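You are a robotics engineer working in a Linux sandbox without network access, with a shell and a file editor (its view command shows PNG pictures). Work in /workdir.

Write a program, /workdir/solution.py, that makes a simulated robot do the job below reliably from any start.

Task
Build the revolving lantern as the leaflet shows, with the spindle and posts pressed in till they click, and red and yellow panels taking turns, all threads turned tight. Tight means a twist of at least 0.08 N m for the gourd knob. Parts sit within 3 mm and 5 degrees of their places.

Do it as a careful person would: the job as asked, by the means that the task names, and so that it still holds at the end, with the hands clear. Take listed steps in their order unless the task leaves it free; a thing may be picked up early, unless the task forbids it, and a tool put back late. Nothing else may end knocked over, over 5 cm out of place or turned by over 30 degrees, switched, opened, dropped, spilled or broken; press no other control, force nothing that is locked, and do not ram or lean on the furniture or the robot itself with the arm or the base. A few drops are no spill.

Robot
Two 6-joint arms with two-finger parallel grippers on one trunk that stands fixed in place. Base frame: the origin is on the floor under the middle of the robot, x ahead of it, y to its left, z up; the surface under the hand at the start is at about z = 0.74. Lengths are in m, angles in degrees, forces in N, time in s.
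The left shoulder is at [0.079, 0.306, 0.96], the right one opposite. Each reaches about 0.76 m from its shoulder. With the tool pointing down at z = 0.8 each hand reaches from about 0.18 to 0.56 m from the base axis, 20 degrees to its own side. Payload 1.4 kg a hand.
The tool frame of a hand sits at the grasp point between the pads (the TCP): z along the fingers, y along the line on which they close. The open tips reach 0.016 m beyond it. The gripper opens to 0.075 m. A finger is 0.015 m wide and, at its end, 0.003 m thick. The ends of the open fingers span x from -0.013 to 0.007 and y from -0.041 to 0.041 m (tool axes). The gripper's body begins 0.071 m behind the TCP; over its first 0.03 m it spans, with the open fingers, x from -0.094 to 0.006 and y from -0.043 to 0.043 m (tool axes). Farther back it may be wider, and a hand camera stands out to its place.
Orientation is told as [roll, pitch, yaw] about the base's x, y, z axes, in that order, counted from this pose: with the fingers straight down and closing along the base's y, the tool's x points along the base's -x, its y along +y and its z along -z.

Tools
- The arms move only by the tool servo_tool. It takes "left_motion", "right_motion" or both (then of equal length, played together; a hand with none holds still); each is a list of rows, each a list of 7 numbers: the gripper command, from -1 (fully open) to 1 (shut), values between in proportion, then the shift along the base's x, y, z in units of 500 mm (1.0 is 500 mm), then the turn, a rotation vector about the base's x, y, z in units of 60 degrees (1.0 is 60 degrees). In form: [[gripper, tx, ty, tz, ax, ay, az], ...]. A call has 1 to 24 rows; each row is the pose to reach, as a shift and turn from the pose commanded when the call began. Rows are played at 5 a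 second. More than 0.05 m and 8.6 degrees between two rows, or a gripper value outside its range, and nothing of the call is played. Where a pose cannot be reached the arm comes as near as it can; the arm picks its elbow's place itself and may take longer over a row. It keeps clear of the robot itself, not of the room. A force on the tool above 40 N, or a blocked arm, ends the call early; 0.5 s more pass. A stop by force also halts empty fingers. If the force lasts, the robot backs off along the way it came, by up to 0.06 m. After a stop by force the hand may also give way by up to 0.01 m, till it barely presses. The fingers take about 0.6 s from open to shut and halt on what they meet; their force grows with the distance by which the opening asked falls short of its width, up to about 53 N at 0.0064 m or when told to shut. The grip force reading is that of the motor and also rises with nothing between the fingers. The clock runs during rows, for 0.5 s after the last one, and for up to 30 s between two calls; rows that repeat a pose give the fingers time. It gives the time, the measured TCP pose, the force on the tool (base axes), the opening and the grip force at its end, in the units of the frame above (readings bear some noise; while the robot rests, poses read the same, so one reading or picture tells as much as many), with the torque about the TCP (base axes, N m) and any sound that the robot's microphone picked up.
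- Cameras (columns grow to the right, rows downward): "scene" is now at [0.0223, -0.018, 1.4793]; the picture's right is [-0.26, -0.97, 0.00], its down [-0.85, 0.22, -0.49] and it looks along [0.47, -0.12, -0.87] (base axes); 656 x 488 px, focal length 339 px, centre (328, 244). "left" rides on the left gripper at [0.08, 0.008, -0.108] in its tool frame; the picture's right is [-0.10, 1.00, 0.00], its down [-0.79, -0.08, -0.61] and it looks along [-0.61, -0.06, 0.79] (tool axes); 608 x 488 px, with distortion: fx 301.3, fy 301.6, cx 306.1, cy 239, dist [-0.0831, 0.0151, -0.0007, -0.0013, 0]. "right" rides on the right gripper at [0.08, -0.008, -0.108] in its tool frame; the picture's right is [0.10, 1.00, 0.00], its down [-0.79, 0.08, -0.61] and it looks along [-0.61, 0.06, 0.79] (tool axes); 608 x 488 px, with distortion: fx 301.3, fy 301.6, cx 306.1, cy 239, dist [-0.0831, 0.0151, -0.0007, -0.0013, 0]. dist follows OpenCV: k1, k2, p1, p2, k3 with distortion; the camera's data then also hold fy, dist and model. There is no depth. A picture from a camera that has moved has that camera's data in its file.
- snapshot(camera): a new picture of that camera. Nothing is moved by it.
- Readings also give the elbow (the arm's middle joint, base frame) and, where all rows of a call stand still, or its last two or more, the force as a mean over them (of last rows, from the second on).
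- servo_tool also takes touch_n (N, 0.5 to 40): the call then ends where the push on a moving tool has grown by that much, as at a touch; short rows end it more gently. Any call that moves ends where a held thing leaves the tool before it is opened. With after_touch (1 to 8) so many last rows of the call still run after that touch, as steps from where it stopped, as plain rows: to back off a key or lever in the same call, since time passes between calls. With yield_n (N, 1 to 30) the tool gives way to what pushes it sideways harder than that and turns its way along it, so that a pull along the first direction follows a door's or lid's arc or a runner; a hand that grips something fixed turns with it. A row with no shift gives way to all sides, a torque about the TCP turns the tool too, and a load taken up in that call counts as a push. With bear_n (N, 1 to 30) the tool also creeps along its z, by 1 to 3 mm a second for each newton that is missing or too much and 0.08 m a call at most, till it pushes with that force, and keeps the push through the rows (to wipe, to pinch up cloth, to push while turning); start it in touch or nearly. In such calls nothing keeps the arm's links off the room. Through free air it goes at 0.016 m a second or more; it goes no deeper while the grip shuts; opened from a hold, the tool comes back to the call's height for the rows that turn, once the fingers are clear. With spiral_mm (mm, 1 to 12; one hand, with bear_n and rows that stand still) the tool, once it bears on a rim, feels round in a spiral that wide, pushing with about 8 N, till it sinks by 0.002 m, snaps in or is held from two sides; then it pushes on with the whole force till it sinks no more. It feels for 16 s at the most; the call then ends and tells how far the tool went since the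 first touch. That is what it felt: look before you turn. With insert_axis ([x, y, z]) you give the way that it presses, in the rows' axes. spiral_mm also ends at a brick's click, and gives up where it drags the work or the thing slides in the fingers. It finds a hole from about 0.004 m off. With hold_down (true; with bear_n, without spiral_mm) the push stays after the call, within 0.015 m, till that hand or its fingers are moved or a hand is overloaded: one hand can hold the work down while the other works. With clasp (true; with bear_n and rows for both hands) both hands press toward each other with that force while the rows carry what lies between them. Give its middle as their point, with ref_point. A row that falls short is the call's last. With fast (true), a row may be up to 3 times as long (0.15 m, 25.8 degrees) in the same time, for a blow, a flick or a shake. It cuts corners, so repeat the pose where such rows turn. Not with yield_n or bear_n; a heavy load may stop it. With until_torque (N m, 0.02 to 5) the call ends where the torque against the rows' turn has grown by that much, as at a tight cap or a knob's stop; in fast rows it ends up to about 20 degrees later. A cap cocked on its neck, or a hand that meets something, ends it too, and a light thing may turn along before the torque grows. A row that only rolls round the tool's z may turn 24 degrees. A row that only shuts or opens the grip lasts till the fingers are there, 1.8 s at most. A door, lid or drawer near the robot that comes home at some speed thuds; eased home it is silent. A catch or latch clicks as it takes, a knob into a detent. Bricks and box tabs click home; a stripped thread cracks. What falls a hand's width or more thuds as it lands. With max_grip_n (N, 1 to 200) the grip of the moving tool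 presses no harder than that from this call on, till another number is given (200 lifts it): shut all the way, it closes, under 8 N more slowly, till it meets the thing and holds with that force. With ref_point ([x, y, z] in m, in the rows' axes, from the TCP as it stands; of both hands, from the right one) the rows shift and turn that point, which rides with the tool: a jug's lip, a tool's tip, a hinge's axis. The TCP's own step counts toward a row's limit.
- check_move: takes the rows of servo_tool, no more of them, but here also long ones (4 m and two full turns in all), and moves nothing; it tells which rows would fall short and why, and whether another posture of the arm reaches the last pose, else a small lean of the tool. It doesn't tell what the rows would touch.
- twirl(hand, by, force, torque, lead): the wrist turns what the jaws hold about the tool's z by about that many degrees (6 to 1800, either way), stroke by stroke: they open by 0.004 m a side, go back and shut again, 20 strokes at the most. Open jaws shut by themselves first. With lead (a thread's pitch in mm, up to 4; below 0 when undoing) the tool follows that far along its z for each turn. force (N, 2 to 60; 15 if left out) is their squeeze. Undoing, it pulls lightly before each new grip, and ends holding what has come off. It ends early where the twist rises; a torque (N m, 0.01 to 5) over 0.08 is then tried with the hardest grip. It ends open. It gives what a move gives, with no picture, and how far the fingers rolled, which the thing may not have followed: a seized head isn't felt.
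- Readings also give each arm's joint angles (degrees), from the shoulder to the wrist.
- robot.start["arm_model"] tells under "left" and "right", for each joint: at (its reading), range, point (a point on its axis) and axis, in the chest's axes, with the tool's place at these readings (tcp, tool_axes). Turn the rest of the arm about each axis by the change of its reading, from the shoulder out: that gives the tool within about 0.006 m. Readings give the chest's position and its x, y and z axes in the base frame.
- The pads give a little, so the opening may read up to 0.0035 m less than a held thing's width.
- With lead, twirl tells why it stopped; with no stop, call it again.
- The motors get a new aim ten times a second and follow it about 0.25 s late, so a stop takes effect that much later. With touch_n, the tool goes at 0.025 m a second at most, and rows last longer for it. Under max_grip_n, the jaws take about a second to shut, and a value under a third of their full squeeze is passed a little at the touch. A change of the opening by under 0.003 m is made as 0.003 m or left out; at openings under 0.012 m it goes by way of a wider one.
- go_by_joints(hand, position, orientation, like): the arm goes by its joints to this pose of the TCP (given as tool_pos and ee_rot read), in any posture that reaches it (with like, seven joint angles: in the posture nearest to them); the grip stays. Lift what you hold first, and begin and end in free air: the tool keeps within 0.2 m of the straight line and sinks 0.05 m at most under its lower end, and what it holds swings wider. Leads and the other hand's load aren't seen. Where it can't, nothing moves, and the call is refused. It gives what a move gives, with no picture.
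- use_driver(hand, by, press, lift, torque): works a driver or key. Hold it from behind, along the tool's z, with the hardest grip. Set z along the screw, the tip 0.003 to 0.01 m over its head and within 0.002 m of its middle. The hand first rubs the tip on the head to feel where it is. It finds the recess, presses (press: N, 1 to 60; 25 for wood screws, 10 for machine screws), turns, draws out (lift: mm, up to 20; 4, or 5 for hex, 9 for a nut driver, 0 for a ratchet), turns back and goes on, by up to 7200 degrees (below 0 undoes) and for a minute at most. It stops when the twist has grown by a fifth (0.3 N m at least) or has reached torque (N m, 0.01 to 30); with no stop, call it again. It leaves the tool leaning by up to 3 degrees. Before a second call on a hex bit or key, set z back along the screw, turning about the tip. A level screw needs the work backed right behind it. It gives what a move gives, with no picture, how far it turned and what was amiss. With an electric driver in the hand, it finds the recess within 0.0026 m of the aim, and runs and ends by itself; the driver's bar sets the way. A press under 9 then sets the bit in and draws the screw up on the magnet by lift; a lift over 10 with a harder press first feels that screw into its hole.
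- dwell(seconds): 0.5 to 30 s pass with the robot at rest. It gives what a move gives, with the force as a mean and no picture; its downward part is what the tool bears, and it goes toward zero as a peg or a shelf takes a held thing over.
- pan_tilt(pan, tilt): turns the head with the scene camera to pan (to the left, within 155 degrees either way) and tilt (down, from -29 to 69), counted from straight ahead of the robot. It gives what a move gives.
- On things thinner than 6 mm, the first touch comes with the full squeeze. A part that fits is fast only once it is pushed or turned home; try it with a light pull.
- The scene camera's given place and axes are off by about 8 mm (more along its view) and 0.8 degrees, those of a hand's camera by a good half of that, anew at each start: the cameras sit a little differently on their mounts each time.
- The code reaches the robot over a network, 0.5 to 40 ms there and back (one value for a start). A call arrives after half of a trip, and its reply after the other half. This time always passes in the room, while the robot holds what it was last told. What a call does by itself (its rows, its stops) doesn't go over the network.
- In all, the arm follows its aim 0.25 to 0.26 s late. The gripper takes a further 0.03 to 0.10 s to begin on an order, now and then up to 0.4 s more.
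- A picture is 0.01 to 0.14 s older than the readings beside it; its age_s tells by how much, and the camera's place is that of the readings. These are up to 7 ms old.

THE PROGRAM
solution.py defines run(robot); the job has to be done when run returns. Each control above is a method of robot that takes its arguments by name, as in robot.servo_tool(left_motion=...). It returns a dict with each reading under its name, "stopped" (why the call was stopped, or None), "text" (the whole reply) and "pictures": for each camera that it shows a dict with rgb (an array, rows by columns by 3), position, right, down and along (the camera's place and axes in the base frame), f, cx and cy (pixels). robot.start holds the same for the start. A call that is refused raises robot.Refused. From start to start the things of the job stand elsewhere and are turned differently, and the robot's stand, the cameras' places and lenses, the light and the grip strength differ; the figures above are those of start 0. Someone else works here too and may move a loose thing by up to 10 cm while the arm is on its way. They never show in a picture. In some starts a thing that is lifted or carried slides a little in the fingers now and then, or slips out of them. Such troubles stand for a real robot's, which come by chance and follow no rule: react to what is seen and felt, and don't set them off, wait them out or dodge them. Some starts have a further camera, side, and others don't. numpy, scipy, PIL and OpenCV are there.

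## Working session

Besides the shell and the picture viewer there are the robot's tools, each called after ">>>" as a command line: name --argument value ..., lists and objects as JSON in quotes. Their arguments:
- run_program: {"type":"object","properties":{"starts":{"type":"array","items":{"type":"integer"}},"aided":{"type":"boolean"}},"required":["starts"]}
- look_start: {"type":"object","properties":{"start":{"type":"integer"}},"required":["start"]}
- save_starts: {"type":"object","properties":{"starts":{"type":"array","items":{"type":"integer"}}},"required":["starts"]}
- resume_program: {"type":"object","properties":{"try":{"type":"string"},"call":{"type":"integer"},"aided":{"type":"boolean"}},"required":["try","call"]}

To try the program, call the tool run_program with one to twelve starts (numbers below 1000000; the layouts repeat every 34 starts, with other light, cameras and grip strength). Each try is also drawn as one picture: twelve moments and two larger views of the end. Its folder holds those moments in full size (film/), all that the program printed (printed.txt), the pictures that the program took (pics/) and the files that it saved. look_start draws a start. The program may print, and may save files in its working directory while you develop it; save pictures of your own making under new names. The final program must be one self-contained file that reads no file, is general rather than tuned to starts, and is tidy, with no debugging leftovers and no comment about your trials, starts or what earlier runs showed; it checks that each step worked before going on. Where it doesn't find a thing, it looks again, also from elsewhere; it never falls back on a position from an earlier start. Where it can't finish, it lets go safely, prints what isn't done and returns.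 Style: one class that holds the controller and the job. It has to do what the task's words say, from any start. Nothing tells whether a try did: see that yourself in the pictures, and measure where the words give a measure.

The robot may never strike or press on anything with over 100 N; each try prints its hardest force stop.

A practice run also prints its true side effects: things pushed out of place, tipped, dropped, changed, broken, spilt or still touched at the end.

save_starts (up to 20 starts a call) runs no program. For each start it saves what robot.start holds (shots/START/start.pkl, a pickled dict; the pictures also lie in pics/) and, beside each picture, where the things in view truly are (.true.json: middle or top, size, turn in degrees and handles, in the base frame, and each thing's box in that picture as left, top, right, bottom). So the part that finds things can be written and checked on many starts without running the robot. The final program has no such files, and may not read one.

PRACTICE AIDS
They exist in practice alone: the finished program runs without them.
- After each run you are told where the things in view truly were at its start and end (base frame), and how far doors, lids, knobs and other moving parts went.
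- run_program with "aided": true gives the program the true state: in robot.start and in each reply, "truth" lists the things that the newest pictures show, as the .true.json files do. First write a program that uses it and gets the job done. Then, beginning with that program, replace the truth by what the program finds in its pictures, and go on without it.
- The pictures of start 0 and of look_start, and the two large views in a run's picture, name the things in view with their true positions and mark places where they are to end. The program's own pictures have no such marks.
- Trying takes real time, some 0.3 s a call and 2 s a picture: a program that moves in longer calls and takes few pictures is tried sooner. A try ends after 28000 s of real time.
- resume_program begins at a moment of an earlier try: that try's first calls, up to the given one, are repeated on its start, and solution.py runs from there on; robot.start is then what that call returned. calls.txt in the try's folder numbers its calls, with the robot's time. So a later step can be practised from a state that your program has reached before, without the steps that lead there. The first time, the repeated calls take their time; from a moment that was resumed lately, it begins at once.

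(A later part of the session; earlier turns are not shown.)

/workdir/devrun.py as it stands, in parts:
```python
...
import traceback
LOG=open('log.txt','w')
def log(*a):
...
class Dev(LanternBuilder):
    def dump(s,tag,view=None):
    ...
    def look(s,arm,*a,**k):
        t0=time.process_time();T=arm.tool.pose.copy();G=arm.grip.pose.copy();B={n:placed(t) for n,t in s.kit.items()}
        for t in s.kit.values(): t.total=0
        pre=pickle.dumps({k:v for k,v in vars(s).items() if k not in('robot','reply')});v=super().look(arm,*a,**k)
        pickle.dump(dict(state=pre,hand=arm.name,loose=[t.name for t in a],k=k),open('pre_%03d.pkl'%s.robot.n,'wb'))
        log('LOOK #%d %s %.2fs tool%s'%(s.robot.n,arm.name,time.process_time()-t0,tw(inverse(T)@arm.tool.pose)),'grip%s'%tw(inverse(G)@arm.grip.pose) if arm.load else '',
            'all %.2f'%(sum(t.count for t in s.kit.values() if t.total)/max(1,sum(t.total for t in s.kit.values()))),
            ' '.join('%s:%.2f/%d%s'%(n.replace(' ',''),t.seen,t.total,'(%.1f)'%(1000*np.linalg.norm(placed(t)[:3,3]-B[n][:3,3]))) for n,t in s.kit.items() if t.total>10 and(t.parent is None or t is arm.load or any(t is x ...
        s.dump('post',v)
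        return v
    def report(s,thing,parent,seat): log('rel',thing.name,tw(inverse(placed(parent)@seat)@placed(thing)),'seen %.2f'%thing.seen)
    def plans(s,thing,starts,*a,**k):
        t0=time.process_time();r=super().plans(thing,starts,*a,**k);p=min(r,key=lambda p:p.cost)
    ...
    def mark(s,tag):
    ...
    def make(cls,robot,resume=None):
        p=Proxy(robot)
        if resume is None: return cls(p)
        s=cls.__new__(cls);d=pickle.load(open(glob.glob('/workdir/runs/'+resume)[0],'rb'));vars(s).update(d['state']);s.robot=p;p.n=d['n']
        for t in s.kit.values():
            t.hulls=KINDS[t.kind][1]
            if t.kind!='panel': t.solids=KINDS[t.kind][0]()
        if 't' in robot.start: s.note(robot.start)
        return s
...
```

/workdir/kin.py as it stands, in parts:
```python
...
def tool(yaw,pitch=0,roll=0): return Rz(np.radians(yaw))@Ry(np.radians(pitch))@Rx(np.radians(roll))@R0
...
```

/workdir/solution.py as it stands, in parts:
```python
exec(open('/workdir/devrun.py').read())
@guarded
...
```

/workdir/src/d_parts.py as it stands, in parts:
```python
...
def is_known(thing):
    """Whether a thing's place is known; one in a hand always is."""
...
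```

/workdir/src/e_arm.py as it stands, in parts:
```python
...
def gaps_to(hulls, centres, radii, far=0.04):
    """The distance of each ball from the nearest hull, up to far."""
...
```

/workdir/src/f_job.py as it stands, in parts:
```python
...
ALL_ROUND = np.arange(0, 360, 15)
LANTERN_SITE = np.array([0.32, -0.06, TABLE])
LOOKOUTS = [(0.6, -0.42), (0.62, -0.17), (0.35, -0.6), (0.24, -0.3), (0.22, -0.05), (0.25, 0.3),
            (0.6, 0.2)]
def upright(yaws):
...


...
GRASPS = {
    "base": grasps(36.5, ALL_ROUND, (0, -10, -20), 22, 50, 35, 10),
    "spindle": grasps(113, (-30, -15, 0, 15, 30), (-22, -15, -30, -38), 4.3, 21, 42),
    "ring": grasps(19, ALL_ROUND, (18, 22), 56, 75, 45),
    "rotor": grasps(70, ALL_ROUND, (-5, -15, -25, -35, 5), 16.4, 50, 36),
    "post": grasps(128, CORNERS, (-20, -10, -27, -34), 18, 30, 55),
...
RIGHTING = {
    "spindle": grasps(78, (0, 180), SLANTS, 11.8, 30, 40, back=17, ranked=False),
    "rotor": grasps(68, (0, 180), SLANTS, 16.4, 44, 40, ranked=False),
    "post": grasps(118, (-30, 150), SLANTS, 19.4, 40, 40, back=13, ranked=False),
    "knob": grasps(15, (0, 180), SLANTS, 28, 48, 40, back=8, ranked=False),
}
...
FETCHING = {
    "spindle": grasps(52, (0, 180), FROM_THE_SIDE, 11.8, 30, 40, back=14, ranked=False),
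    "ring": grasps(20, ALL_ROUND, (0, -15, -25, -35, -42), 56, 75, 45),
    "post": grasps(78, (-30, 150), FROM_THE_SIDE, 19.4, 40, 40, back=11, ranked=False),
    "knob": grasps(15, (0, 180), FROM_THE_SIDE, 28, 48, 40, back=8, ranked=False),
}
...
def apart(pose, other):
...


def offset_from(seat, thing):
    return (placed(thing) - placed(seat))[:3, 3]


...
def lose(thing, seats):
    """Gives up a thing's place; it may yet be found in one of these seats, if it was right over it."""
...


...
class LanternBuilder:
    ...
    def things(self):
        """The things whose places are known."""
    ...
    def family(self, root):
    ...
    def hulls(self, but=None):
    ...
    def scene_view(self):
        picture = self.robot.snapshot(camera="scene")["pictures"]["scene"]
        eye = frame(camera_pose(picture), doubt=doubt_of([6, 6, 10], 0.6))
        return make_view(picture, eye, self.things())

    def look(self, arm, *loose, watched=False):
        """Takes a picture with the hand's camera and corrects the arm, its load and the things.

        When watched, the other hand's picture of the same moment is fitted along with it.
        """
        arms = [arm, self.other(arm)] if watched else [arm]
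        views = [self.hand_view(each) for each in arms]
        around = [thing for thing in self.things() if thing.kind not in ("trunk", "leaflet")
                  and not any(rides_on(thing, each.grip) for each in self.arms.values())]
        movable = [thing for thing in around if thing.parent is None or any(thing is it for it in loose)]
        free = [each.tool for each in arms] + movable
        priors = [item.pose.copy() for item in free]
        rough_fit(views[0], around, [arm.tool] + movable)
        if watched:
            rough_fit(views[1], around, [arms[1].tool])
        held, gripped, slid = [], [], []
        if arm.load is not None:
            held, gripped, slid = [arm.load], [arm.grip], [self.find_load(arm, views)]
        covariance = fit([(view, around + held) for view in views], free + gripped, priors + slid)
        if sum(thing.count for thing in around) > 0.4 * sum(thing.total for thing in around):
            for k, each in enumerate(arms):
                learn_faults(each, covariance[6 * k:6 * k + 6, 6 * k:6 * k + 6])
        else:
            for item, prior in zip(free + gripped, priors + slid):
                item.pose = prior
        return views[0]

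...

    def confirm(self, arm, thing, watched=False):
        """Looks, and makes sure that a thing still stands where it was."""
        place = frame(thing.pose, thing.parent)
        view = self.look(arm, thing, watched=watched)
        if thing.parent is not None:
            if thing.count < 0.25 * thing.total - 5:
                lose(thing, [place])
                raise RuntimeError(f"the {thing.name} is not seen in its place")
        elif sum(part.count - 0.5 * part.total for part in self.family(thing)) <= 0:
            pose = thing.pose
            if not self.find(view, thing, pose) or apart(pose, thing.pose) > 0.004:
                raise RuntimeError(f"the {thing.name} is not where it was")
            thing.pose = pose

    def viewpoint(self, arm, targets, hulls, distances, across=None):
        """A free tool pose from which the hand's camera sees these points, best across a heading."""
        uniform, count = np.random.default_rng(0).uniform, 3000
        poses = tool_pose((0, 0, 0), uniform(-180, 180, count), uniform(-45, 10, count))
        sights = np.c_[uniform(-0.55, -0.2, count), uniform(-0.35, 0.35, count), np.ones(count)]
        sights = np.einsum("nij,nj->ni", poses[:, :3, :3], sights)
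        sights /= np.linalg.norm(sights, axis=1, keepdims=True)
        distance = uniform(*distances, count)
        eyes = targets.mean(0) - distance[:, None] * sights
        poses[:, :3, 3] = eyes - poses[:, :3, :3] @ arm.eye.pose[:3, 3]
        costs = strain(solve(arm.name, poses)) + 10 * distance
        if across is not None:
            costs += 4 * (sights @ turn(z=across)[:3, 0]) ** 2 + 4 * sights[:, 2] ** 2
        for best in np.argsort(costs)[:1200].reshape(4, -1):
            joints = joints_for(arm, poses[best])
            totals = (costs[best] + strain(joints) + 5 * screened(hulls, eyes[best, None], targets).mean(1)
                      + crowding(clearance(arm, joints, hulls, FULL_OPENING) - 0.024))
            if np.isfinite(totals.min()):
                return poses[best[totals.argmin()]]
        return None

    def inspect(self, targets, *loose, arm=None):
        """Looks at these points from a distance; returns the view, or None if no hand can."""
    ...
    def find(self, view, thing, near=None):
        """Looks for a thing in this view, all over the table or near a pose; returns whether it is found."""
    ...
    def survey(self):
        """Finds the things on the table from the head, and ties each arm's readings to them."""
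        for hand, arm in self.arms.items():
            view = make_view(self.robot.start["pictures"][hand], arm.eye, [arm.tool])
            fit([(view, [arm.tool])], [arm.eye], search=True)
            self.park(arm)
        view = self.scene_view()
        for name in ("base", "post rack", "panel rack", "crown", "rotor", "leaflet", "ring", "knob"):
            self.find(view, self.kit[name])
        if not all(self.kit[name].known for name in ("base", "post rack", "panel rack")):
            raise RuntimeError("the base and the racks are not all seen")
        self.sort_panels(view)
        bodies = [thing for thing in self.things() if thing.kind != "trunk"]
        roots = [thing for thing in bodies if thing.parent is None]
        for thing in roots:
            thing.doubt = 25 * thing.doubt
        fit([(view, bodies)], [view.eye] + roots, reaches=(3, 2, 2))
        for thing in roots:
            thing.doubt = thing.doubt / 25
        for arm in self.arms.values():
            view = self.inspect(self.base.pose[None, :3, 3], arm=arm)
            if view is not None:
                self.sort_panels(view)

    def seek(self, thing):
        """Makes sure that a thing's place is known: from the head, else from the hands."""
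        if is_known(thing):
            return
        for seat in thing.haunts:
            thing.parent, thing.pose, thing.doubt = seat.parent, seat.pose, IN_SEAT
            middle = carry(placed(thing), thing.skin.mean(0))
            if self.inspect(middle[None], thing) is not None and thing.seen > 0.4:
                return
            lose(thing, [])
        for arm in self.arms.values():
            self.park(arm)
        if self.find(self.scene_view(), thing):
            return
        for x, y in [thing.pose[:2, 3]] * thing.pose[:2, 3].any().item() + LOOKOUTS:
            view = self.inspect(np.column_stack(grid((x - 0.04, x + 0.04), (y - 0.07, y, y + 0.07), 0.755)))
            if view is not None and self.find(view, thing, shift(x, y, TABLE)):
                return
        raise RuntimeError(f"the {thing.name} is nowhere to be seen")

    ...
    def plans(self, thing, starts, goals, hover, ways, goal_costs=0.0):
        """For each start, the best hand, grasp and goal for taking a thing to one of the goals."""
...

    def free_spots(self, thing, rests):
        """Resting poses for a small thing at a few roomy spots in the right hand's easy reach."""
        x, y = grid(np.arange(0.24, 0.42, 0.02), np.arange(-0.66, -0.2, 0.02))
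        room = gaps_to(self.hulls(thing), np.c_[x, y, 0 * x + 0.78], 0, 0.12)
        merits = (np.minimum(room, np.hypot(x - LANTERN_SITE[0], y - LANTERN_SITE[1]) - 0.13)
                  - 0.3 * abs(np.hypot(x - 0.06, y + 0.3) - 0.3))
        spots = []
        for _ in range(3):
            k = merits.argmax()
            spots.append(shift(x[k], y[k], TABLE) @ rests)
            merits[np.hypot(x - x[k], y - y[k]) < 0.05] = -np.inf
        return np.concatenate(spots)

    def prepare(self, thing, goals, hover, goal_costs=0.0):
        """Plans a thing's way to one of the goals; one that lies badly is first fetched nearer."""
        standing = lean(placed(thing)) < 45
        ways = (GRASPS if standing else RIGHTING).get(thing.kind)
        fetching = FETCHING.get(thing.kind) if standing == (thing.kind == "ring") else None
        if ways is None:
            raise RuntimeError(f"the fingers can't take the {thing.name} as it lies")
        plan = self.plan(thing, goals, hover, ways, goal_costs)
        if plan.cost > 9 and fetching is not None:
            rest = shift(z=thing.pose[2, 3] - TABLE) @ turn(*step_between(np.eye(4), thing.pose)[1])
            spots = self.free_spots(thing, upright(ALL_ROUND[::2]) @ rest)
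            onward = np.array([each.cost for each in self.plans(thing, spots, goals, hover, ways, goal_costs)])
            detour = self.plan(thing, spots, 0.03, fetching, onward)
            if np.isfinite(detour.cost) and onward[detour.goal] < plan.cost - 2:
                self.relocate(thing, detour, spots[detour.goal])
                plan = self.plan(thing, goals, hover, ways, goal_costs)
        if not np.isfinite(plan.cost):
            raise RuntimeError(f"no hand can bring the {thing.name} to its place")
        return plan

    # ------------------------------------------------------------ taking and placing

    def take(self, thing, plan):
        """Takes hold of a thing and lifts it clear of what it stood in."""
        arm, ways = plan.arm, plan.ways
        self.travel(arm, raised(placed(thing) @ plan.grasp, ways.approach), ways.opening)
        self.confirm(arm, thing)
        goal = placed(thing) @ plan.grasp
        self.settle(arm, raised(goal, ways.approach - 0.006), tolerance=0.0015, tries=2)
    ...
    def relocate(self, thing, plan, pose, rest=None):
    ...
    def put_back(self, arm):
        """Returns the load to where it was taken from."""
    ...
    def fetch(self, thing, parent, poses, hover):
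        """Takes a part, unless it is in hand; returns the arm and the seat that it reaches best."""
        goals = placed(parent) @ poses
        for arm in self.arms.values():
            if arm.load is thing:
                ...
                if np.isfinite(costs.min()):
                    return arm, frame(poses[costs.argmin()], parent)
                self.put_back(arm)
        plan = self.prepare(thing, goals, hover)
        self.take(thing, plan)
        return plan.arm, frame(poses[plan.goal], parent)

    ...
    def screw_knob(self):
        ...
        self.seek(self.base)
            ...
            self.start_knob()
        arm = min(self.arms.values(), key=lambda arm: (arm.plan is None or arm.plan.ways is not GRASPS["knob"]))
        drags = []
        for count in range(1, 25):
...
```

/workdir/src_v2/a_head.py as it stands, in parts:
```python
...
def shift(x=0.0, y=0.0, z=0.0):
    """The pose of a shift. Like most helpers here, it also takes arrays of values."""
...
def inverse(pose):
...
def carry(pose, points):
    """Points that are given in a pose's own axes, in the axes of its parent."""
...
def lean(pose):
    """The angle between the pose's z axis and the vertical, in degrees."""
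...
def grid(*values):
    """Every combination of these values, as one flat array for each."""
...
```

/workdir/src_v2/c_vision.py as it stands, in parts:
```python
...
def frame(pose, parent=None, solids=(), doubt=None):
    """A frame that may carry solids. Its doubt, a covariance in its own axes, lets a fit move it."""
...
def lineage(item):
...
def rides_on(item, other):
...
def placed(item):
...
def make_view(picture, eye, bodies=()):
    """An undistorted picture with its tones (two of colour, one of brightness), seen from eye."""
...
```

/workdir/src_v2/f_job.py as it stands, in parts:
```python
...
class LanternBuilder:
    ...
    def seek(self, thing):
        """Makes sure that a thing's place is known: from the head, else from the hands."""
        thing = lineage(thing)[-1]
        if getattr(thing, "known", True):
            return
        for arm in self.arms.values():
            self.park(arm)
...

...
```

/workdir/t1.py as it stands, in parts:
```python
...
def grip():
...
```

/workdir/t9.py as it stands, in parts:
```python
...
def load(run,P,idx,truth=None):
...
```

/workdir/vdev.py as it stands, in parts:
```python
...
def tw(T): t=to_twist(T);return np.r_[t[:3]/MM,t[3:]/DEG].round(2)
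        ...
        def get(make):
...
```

```bash
cd /workdir && python - <<'E'
p='src/f_job.py';s=open(p).read()
def rep(a,b,cnt=1):
    global s
    assert s.count(a)>=1,a
    s=s.replace(a,b) if cnt==0 else s.replace(a,b,cnt)
def cut(a,b,new):
    global s
    i=s.index(a);j=s.index(b,i) if b else len(s);s=s[:i]+new+s[j:]
rep('''        arm = min(self.arms.values(), key=lambda arm: (arm.plan is None or arm.plan.ways is not GRASPS["knob"]))
''','''        arm = min(self.arms.values(), key=lambda arm: apart(arm.tool.pose, placed(knob)))
''')
rep('''        if sum(thing.count for thing in around) > 0.4 * sum(thing.total for thing in around):
''','''        if agrees(around):
''')
rep('''def offset_from(''','''def tally(things):
    """How many edge points of these things the last fit has found, and how many were in view."""
    return np.sum([(thing.count, thing.total) for thing in things], axis=0)


def agrees(things):
    """Whether the last fit has found these things, but for one at most that may have been moved."""
    whole = tally(things)
    rests = [whole - tally([thing for thing in things if rides_on(thing, root)])
             for root in things if root.parent is None and root.seen < 0.25]
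    return whole[0] > 0.4 * whole[1] or any(count > 0.55 * total > 40 for count, total in rests)


def offset_from(''')
cut('    def confirm(','    def viewpoint(','''    def confirm(self, arm, thing, watched=False):
        """Looks, and makes sure that a thing, and all loose things in plain view, are where they were."""
        place = frame(thing.pose, thing.parent)
        view = self.look(arm, thing, watched=watched)
        missing = thing.count < 0.25 * thing.total - 5
        for root in self.things():
            if root.parent is None and root.kind in GRASPS:
                (count, total), needed, pose = tally(self.family(root)), rides_on(thing, root), root.pose
                if count <= 0.5 * total if needed else count < 0.25 * total > 25:
                    moved = self.find(view, root, pose) and apart(pose, root.pose) > 0.004
                    if moved and (needed or root.seen > 0.5) or needed and not root.known:
                        raise RuntimeError(f"the {root.name} is not where it was")
                    root.pose, root.known = pose, True
        if missing and thing.parent is not None:
            lose(thing, [place])
            raise RuntimeError(f"the {thing.name} is not seen in its place")

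''')
rep('''        return make_view(picture, eye, self.things())
''','''        view = make_view(picture, eye, self.things())
        fit([(view, view.bodies)], [eye], search=True)
        return view
''')
rep('''        if not all(self.kit[name].known for name in ("base", "post rack", "panel rack")):
            raise RuntimeError("the base and the racks are not all seen")
''','')
rep('''        for arm in self.arms.values():
            view = self.inspect(self.base''','''        for name in ("base", "post rack", "panel rack"):
            self.seek(self.kit[name])
        for arm in self.arms.values():
            view = self.inspect(self.base''')
rep('''        if is_known(thing):
            return
        for seat''','''        thing = lineage(thing)[-1]
        if is_known(thing):
            return
        for seat''')
rep('''        for x, y in [thing.pose[:2, 3]] * thing.pose[:2, 3].any().item() + LOOKOUTS:
''','''        last_seen = [thing.pose[:2, 3]] if thing.pose[2, 3] > 0 else []
        for x, y in last_seen + LOOKOUTS:
''')
cut('    def free_spots(','    # ------------------------------------------------------------ taking','''    def free_spots(self, thing, rests):
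        """Resting poses for a small thing at a few roomy spots in the easy reach of the nearer hand."""
        side = 1 if placed(thing)[1, 3] > 0.05 else -1
        x, y = grid(np.arange(0.24, 0.42, 0.02), np.arange(0.12, 0.46, 0.02) if side > 0
                    else np.arange(-0.66, -0.2, 0.02))
        room = gaps_to(self.hulls(thing), np.c_[x, y, 0 * x + 0.78], 0, 0.12)
        merits = (np.minimum(room, np.hypot(x - LANTERN_SITE[0], y - LANTERN_SITE[1]) - 0.13)
                  - 0.3 * abs(np.hypot(x - 0.06, y - 0.3 * side) - 0.3))
        spots = []
        for _ in range(3):
            k = merits.argmax()
            spots.append(shift(x[k], y[k], TABLE) @ rests)
            merits[np.hypot(x - x[k], y - y[k]) < 0.05] = -np.inf
        return np.concatenate(spots)

    def prepare(self, thing, goals, hover, goal_costs=0.0):
        """Plans a thing's way to one of the goals; one that lies badly is first fetched nearer."""
        ways = (GRASPS if lean(placed(thing)) < 45 else RIGHTING).get(thing.kind)
        if ways is None:
            raise RuntimeError(f"the fingers can't take the {thing.name} as it lies")
        plan = self.plan(thing, goals, hover, ways, goal_costs)
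        if plan.cost > 9 and thing.parent is None and thing.kind in FETCHING:
            x, y, _ = carry(thing.pose, thing.skin.mean(0))
            spots = self.free_spots(thing, upright(ALL_ROUND[::2]) @ shift(-x, -y, -TABLE) @ thing.pose)
            onward = np.array([each.cost for each in self.plans(thing, spots, goals, hover, ways, goal_costs)])
            detour = self.plan(thing, spots, 0.03, FETCHING[thing.kind], onward)
            if np.isfinite(detour.cost) and onward[detour.goal] < plan.cost - 2:
                self.relocate(thing, detour, spots[detour.goal])
                plan = self.plan(thing, goals, hover, ways, goal_costs)
        if not np.isfinite(plan.cost):
            raise RuntimeError(f"no hand can bring the {thing.name} to its place")
        return plan

''')
rep('''                    return arm, frame(poses[costs.argmin()], parent)
                self.put_back(arm)
''','''                    return arm, frame(poses[costs.argmin()], parent)
            if arm.load is not None:
                self.put_back(arm)
''')
open(p,'w').write(s)

s=open('devrun.py').read()
rep('''        s.dump('post',v)
        return v
    def report(s,thing,parent,seat): log('rel',thing.name,tw(inverse(placed(parent)@seat)@placed(thing)),'seen %.2f'%thing.seen)
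''','''        s.dump('post',s.views[-(2 if k.get('watched') else 1):])
        return v
    def hand_view(s,arm):
        v=super().hand_view(arm);VIEWS[:]=VIEWS[-1:]+[v];return v
    @property
    def views(s): return VIEWS
    def report(s,thing,seat,tag=''): log('rel'+tag,thing.name,tw(inverse(placed(seat))@placed(thing)),'seen %.2f'%thing.seen)
    def height(s,arm,seat): s.report(arm.load,seat);return super().height(arm,seat)
    def let_go(s,arm,seat,*a):
        t=arm.load;super().let_go(arm,seat,*a);s.report(t,seat,'eased')
    def find_load(s,arm,views):
        G=arm.grip.pose;r=super().find_load(arm,views)
        if r is not G: log('SLID',arm.load.name,tw(inverse(G)@r))
        return r
    def attempt(s,step,*a,**k):
        def wrapped(*a):
            try: step(*a)
            except (RuntimeError,s.robot.Refused) as e:
                log('TROUBLE',e,[f.name for f in traceback.extract_tb(e.__traceback__)][1:]);s.mark('trouble');raise
        r=super().attempt(wrapped,*a,**k)
        if step.__name__ not in('park','back_off'): s.mark(str(a[0]) if a and isinstance(a[0],str) else step.__name__)
        return r
''')
rep("LOG=open('log.txt','w')","LOG=open('log.txt','w');VIEWS=[]")
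rep('''            t.hulls=KINDS[t.kind][1]
''','''            t.hulls=KINDS[t.kind][1];t.haunts=getattr(t,'haunts',[])
''')
rep("vars(s).update(d['state']);","s.pressed_in=set();vars(s).update(d['state']);")
open('devrun.py','w').write(s)
E
ls shots/9/pics; python -c "
import json
for n in ('scene','right','left'):
    d=json.load(open('/workdir/shots/9/pics/000_%s.true.json'%n));print(n,type(d),len(d));print(str(d)[:400]);print([t['name'] for t in (d if isinstance(d,list) else d['things'])])
"
```

```text
000_left.json
000_left.png
000_left.true.json
000_right.json
000_right.png
000_right.true.json
000_scene.json
000_scene.png
000_scene.true.json
000_side.json
000_side.png
000_side.true.json
scene <class 'dict'> 2
{'time_s': 0.0, 'things': [{'name': 'lantern base', 'centre': [0.427, -0.094, 0.756], 'size': [0.232, 0.201, 0.033], 'yaw': -2.0, 'tilt': 0, 'foot_top_z': [0.74, 0.773], 'box': [318, 204, 400, 286]}, {'name': 'candle ring', 'centre': [0.325, -0.423, 0.756], 'size': [0.056, 0.056, 0.032], 'yaw': -76.0, 'tilt': 0, 'foot_top_z': [0.74, 0.772], 'box': [483, 265, 509, 288]}, {'name': 'paper rotor', 'ce
['lantern base', 'candle ring', 'paper rotor', 'red lantern panel', 'yellow lantern panel', 'red lantern panel', 'yellow lantern panel', 'red lantern panel', 'yellow lantern panel', 'lantern crown', 'lantern spindle', 'grooved post', 'grooved post', 'grooved post', 'grooved post', 'grooved post']
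right <class 'dict'> 2
{'time_s': 0.0, 'things': [{'name': 'lantern base', 'centre': [0.427, -0.094, 0.756], 'size': [0.232, 0.201, 0.033], 'yaw': -2.0, 'tilt': 0, 'foot_top_z': [0.74, 0.773], 'box': [474, 202, 621, 317]}, {'name': 'candle ring', 'centre': [0.325, -0.423, 0.756], 'size': [0.056, 0.056, 0.032], 'yaw': -76.0, 'tilt': 0, 'foot_top_z': [0.74, 0.772], 'box': [343, 173, 386, 216]}, {'name': 'paper rotor', 'ce
['lantern base', 'candle ring', 'paper rotor', 'red lantern panel', 'yellow lantern panel', 'red lantern panel', 'yellow lantern panel', 'red lantern panel', 'yellow lantern panel', 'lantern crown', 'lantern spindle', 'grooved post', 'grooved post', 'grooved post', 'grooved post', 'grooved post']
left <class 'dict'> 2
{'time_s': 0.0, 'things': [{'name': 'lantern base', 'centre': [0.427, -0.094, 0.756], 'size': [0.232, 0.201, 0.033], 'yaw': -2.0, 'tilt': 0, 'foot_top_z': [0.74, 0.773], 'box': [-18, 197, 72, 308]}, {'name': 'candle ring', 'centre': [0.325, -0.423, 0.756], 'size': [0.056, 0.056, 0.032], 'yaw': -76.0, 'tilt': 0, 'foot_top_z': [0.74, 0.772]}, {'name': 'paper rotor', 'centre': [0.254, -0.273, 0.778],
['lantern base', 'candle ring', 'paper rotor', 'red lantern panel', 'yellow lantern panel', 'red lantern panel', 'yellow lantern panel', 'red lantern panel', 'yellow lantern panel', 'lantern crown', 'lantern spindle', 'grooved post', 'grooved post', 'grooved post', 'grooved post', 'grooved post']
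```

```bash
cd /workdir; ls; wc -l src/*.py devrun.py vdev.py show.py; cat src/a_head.py
```

```text
__pycache__
cal.pkl
dev.py
devrun.py
finger.pkl
finger2.pkl
k1.py
kin.py
lm.py
mont.py
mounts.pkl
parts.pkl
pics
runs
shots
show.py
solution.py
src
src_old
src_v1
src_v2
start0
t1.py
t10.py
t11.py
t12.py
t13.py
t14.py
t15.py
t16.py
t17.py
t18.py
t19.py
t2.py
t20.py
t21.py
t22.py
t23.py
t24.py
t25.py
t3.py
t4.py
t5.py
t6.py
t7.py
t8.py
t9.py
v
vdev.py
zoom.py
  111 src/a_head.py
  432 src/c_vision.py
  135 src/d_parts.py
  283 src/e_arm.py
  866 src/f_job.py
   83 devrun.py
   71 vdev.py
   19 show.py
 2000 total
"""Builds the revolving lantern: spindle, candle ring, rotor, posts, panels, crown and knob.

The arms' readings are only roughly true, so every grasp and every fit is steered by the
cameras: solid models of the parts and of the fingers are fitted to the edges in the pictures.
"""
from itertools import accumulate
from types import SimpleNamespace as Record

import cv2
import numpy as np
from scipy.linalg import block_diag
from scipy.ndimage import maximum_filter
from scipy.sparse.csgraph import dijkstra
from scipy.spatial.transform import Rotation

TABLE = 0.74
MM = 1e-3
DEG = np.pi / 180
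UP = np.array([0.0, 0.0, 1.0])
SIDE = {"left": 1, "right": -1}


# ---------------------------------------------------------------- poses

def shift(x=0.0, y=0.0, z=0.0):
    """The pose of a shift. Like most helpers here, it also takes arrays of values."""
    offsets = np.stack(np.broadcast_arrays(x, y, z), -1)
    pose = np.tile(np.eye(4), offsets.shape[:-1] + (1, 1))
    pose[..., :3, 3] = offsets
    return pose


def turn(x=0.0, y=0.0, z=0.0):
    """The pose of a rotation vector, given in degrees."""
    vectors = np.stack(np.broadcast_arrays(x, y, z), -1) * DEG
    pose = np.tile(np.eye(4), vectors.shape[:-1] + (1, 1))
    matrices = Rotation.from_rotvec(vectors.reshape(-1, 3)).as_matrix()
    pose[..., :3, :3] = matrices.reshape(vectors.shape + (3,))
    return pose


def inverse(pose):
    return np.linalg.inv(pose)


def carry(pose, points):
    """Points that are given in a pose's own axes, in the axes of its parent."""
    moved = np.asarray(points) @ np.swapaxes(pose[..., :3, :3], -1, -2)
    return moved + (pose[:3, 3] if pose.ndim == 2 else pose[..., None, :3, 3])


def from_twist(twist):
    return shift(*twist.T[:3]) @ turn(*(twist.T[3:] / DEG))


def to_twist(pose):
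    return np.r_[pose[:3, 3], Rotation.from_matrix(pose[:3, :3]).as_rotvec()]


def step_between(start, end):
    """The shift (m) and the turn (degrees) from one pose to another, in the base's axes."""
    rotation = Rotation.from_matrix(end[:3, :3] @ start[:3, :3].T)
    return np.array([end[:3, 3] - start[:3, 3], rotation.as_rotvec() / DEG])


def stepped(pose, step):
    return shift(*(pose[:3, 3] + step[0])) @ turn(*step[1]) @ shift(*-pose[:3, 3]) @ pose


def blend(start, end, shares):
    """Poses on the straight way between two poses."""
    offset, rotation = step_between(start, end)
    poses = turn(*np.multiply.outer(rotation, shares)) @ start
    poses[..., :3, 3] = start[:3, 3] + np.multiply.outer(shares, offset)
    return poses


def heading(pose):
    """Where the pose's x axis points, in degrees about the vertical."""
    return np.arctan2(pose[..., 1, 0], pose[..., 0, 0]) / DEG


def lean(pose):
    """The angle between the pose's z axis and the vertical, in degrees."""
    return np.arccos(np.clip(pose[..., 2, 2], -1, 1)) / DEG


def wrap(angle, period=360):
    return (angle + period / 2) % period - period / 2


def spread(place, angle):
    """Six standard deviations from millimetres and degrees (one or three values each)."""
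    return np.r_[np.broadcast_to(place, 3) * MM, np.broadcast_to(angle, 3) * DEG]


def doubt_of(place, angle):
    return np.diag(spread(place, angle) ** 2)


def grid(*values):
    """Every combination of these values, as one flat array for each."""
    return [axis.ravel() for axis in np.meshgrid(*map(np.atleast_1d, values), indexing="ij")]


FINGERS_DOWN = turn(y=180)


def tool_pose(point, yaw=0.0, pitch=0.0):
    """A hand at a point; a negative pitch points its fingers ahead along the yaw."""
    return shift(*point) @ turn(z=yaw) @ turn(y=pitch) @ FINGERS_DOWN
```

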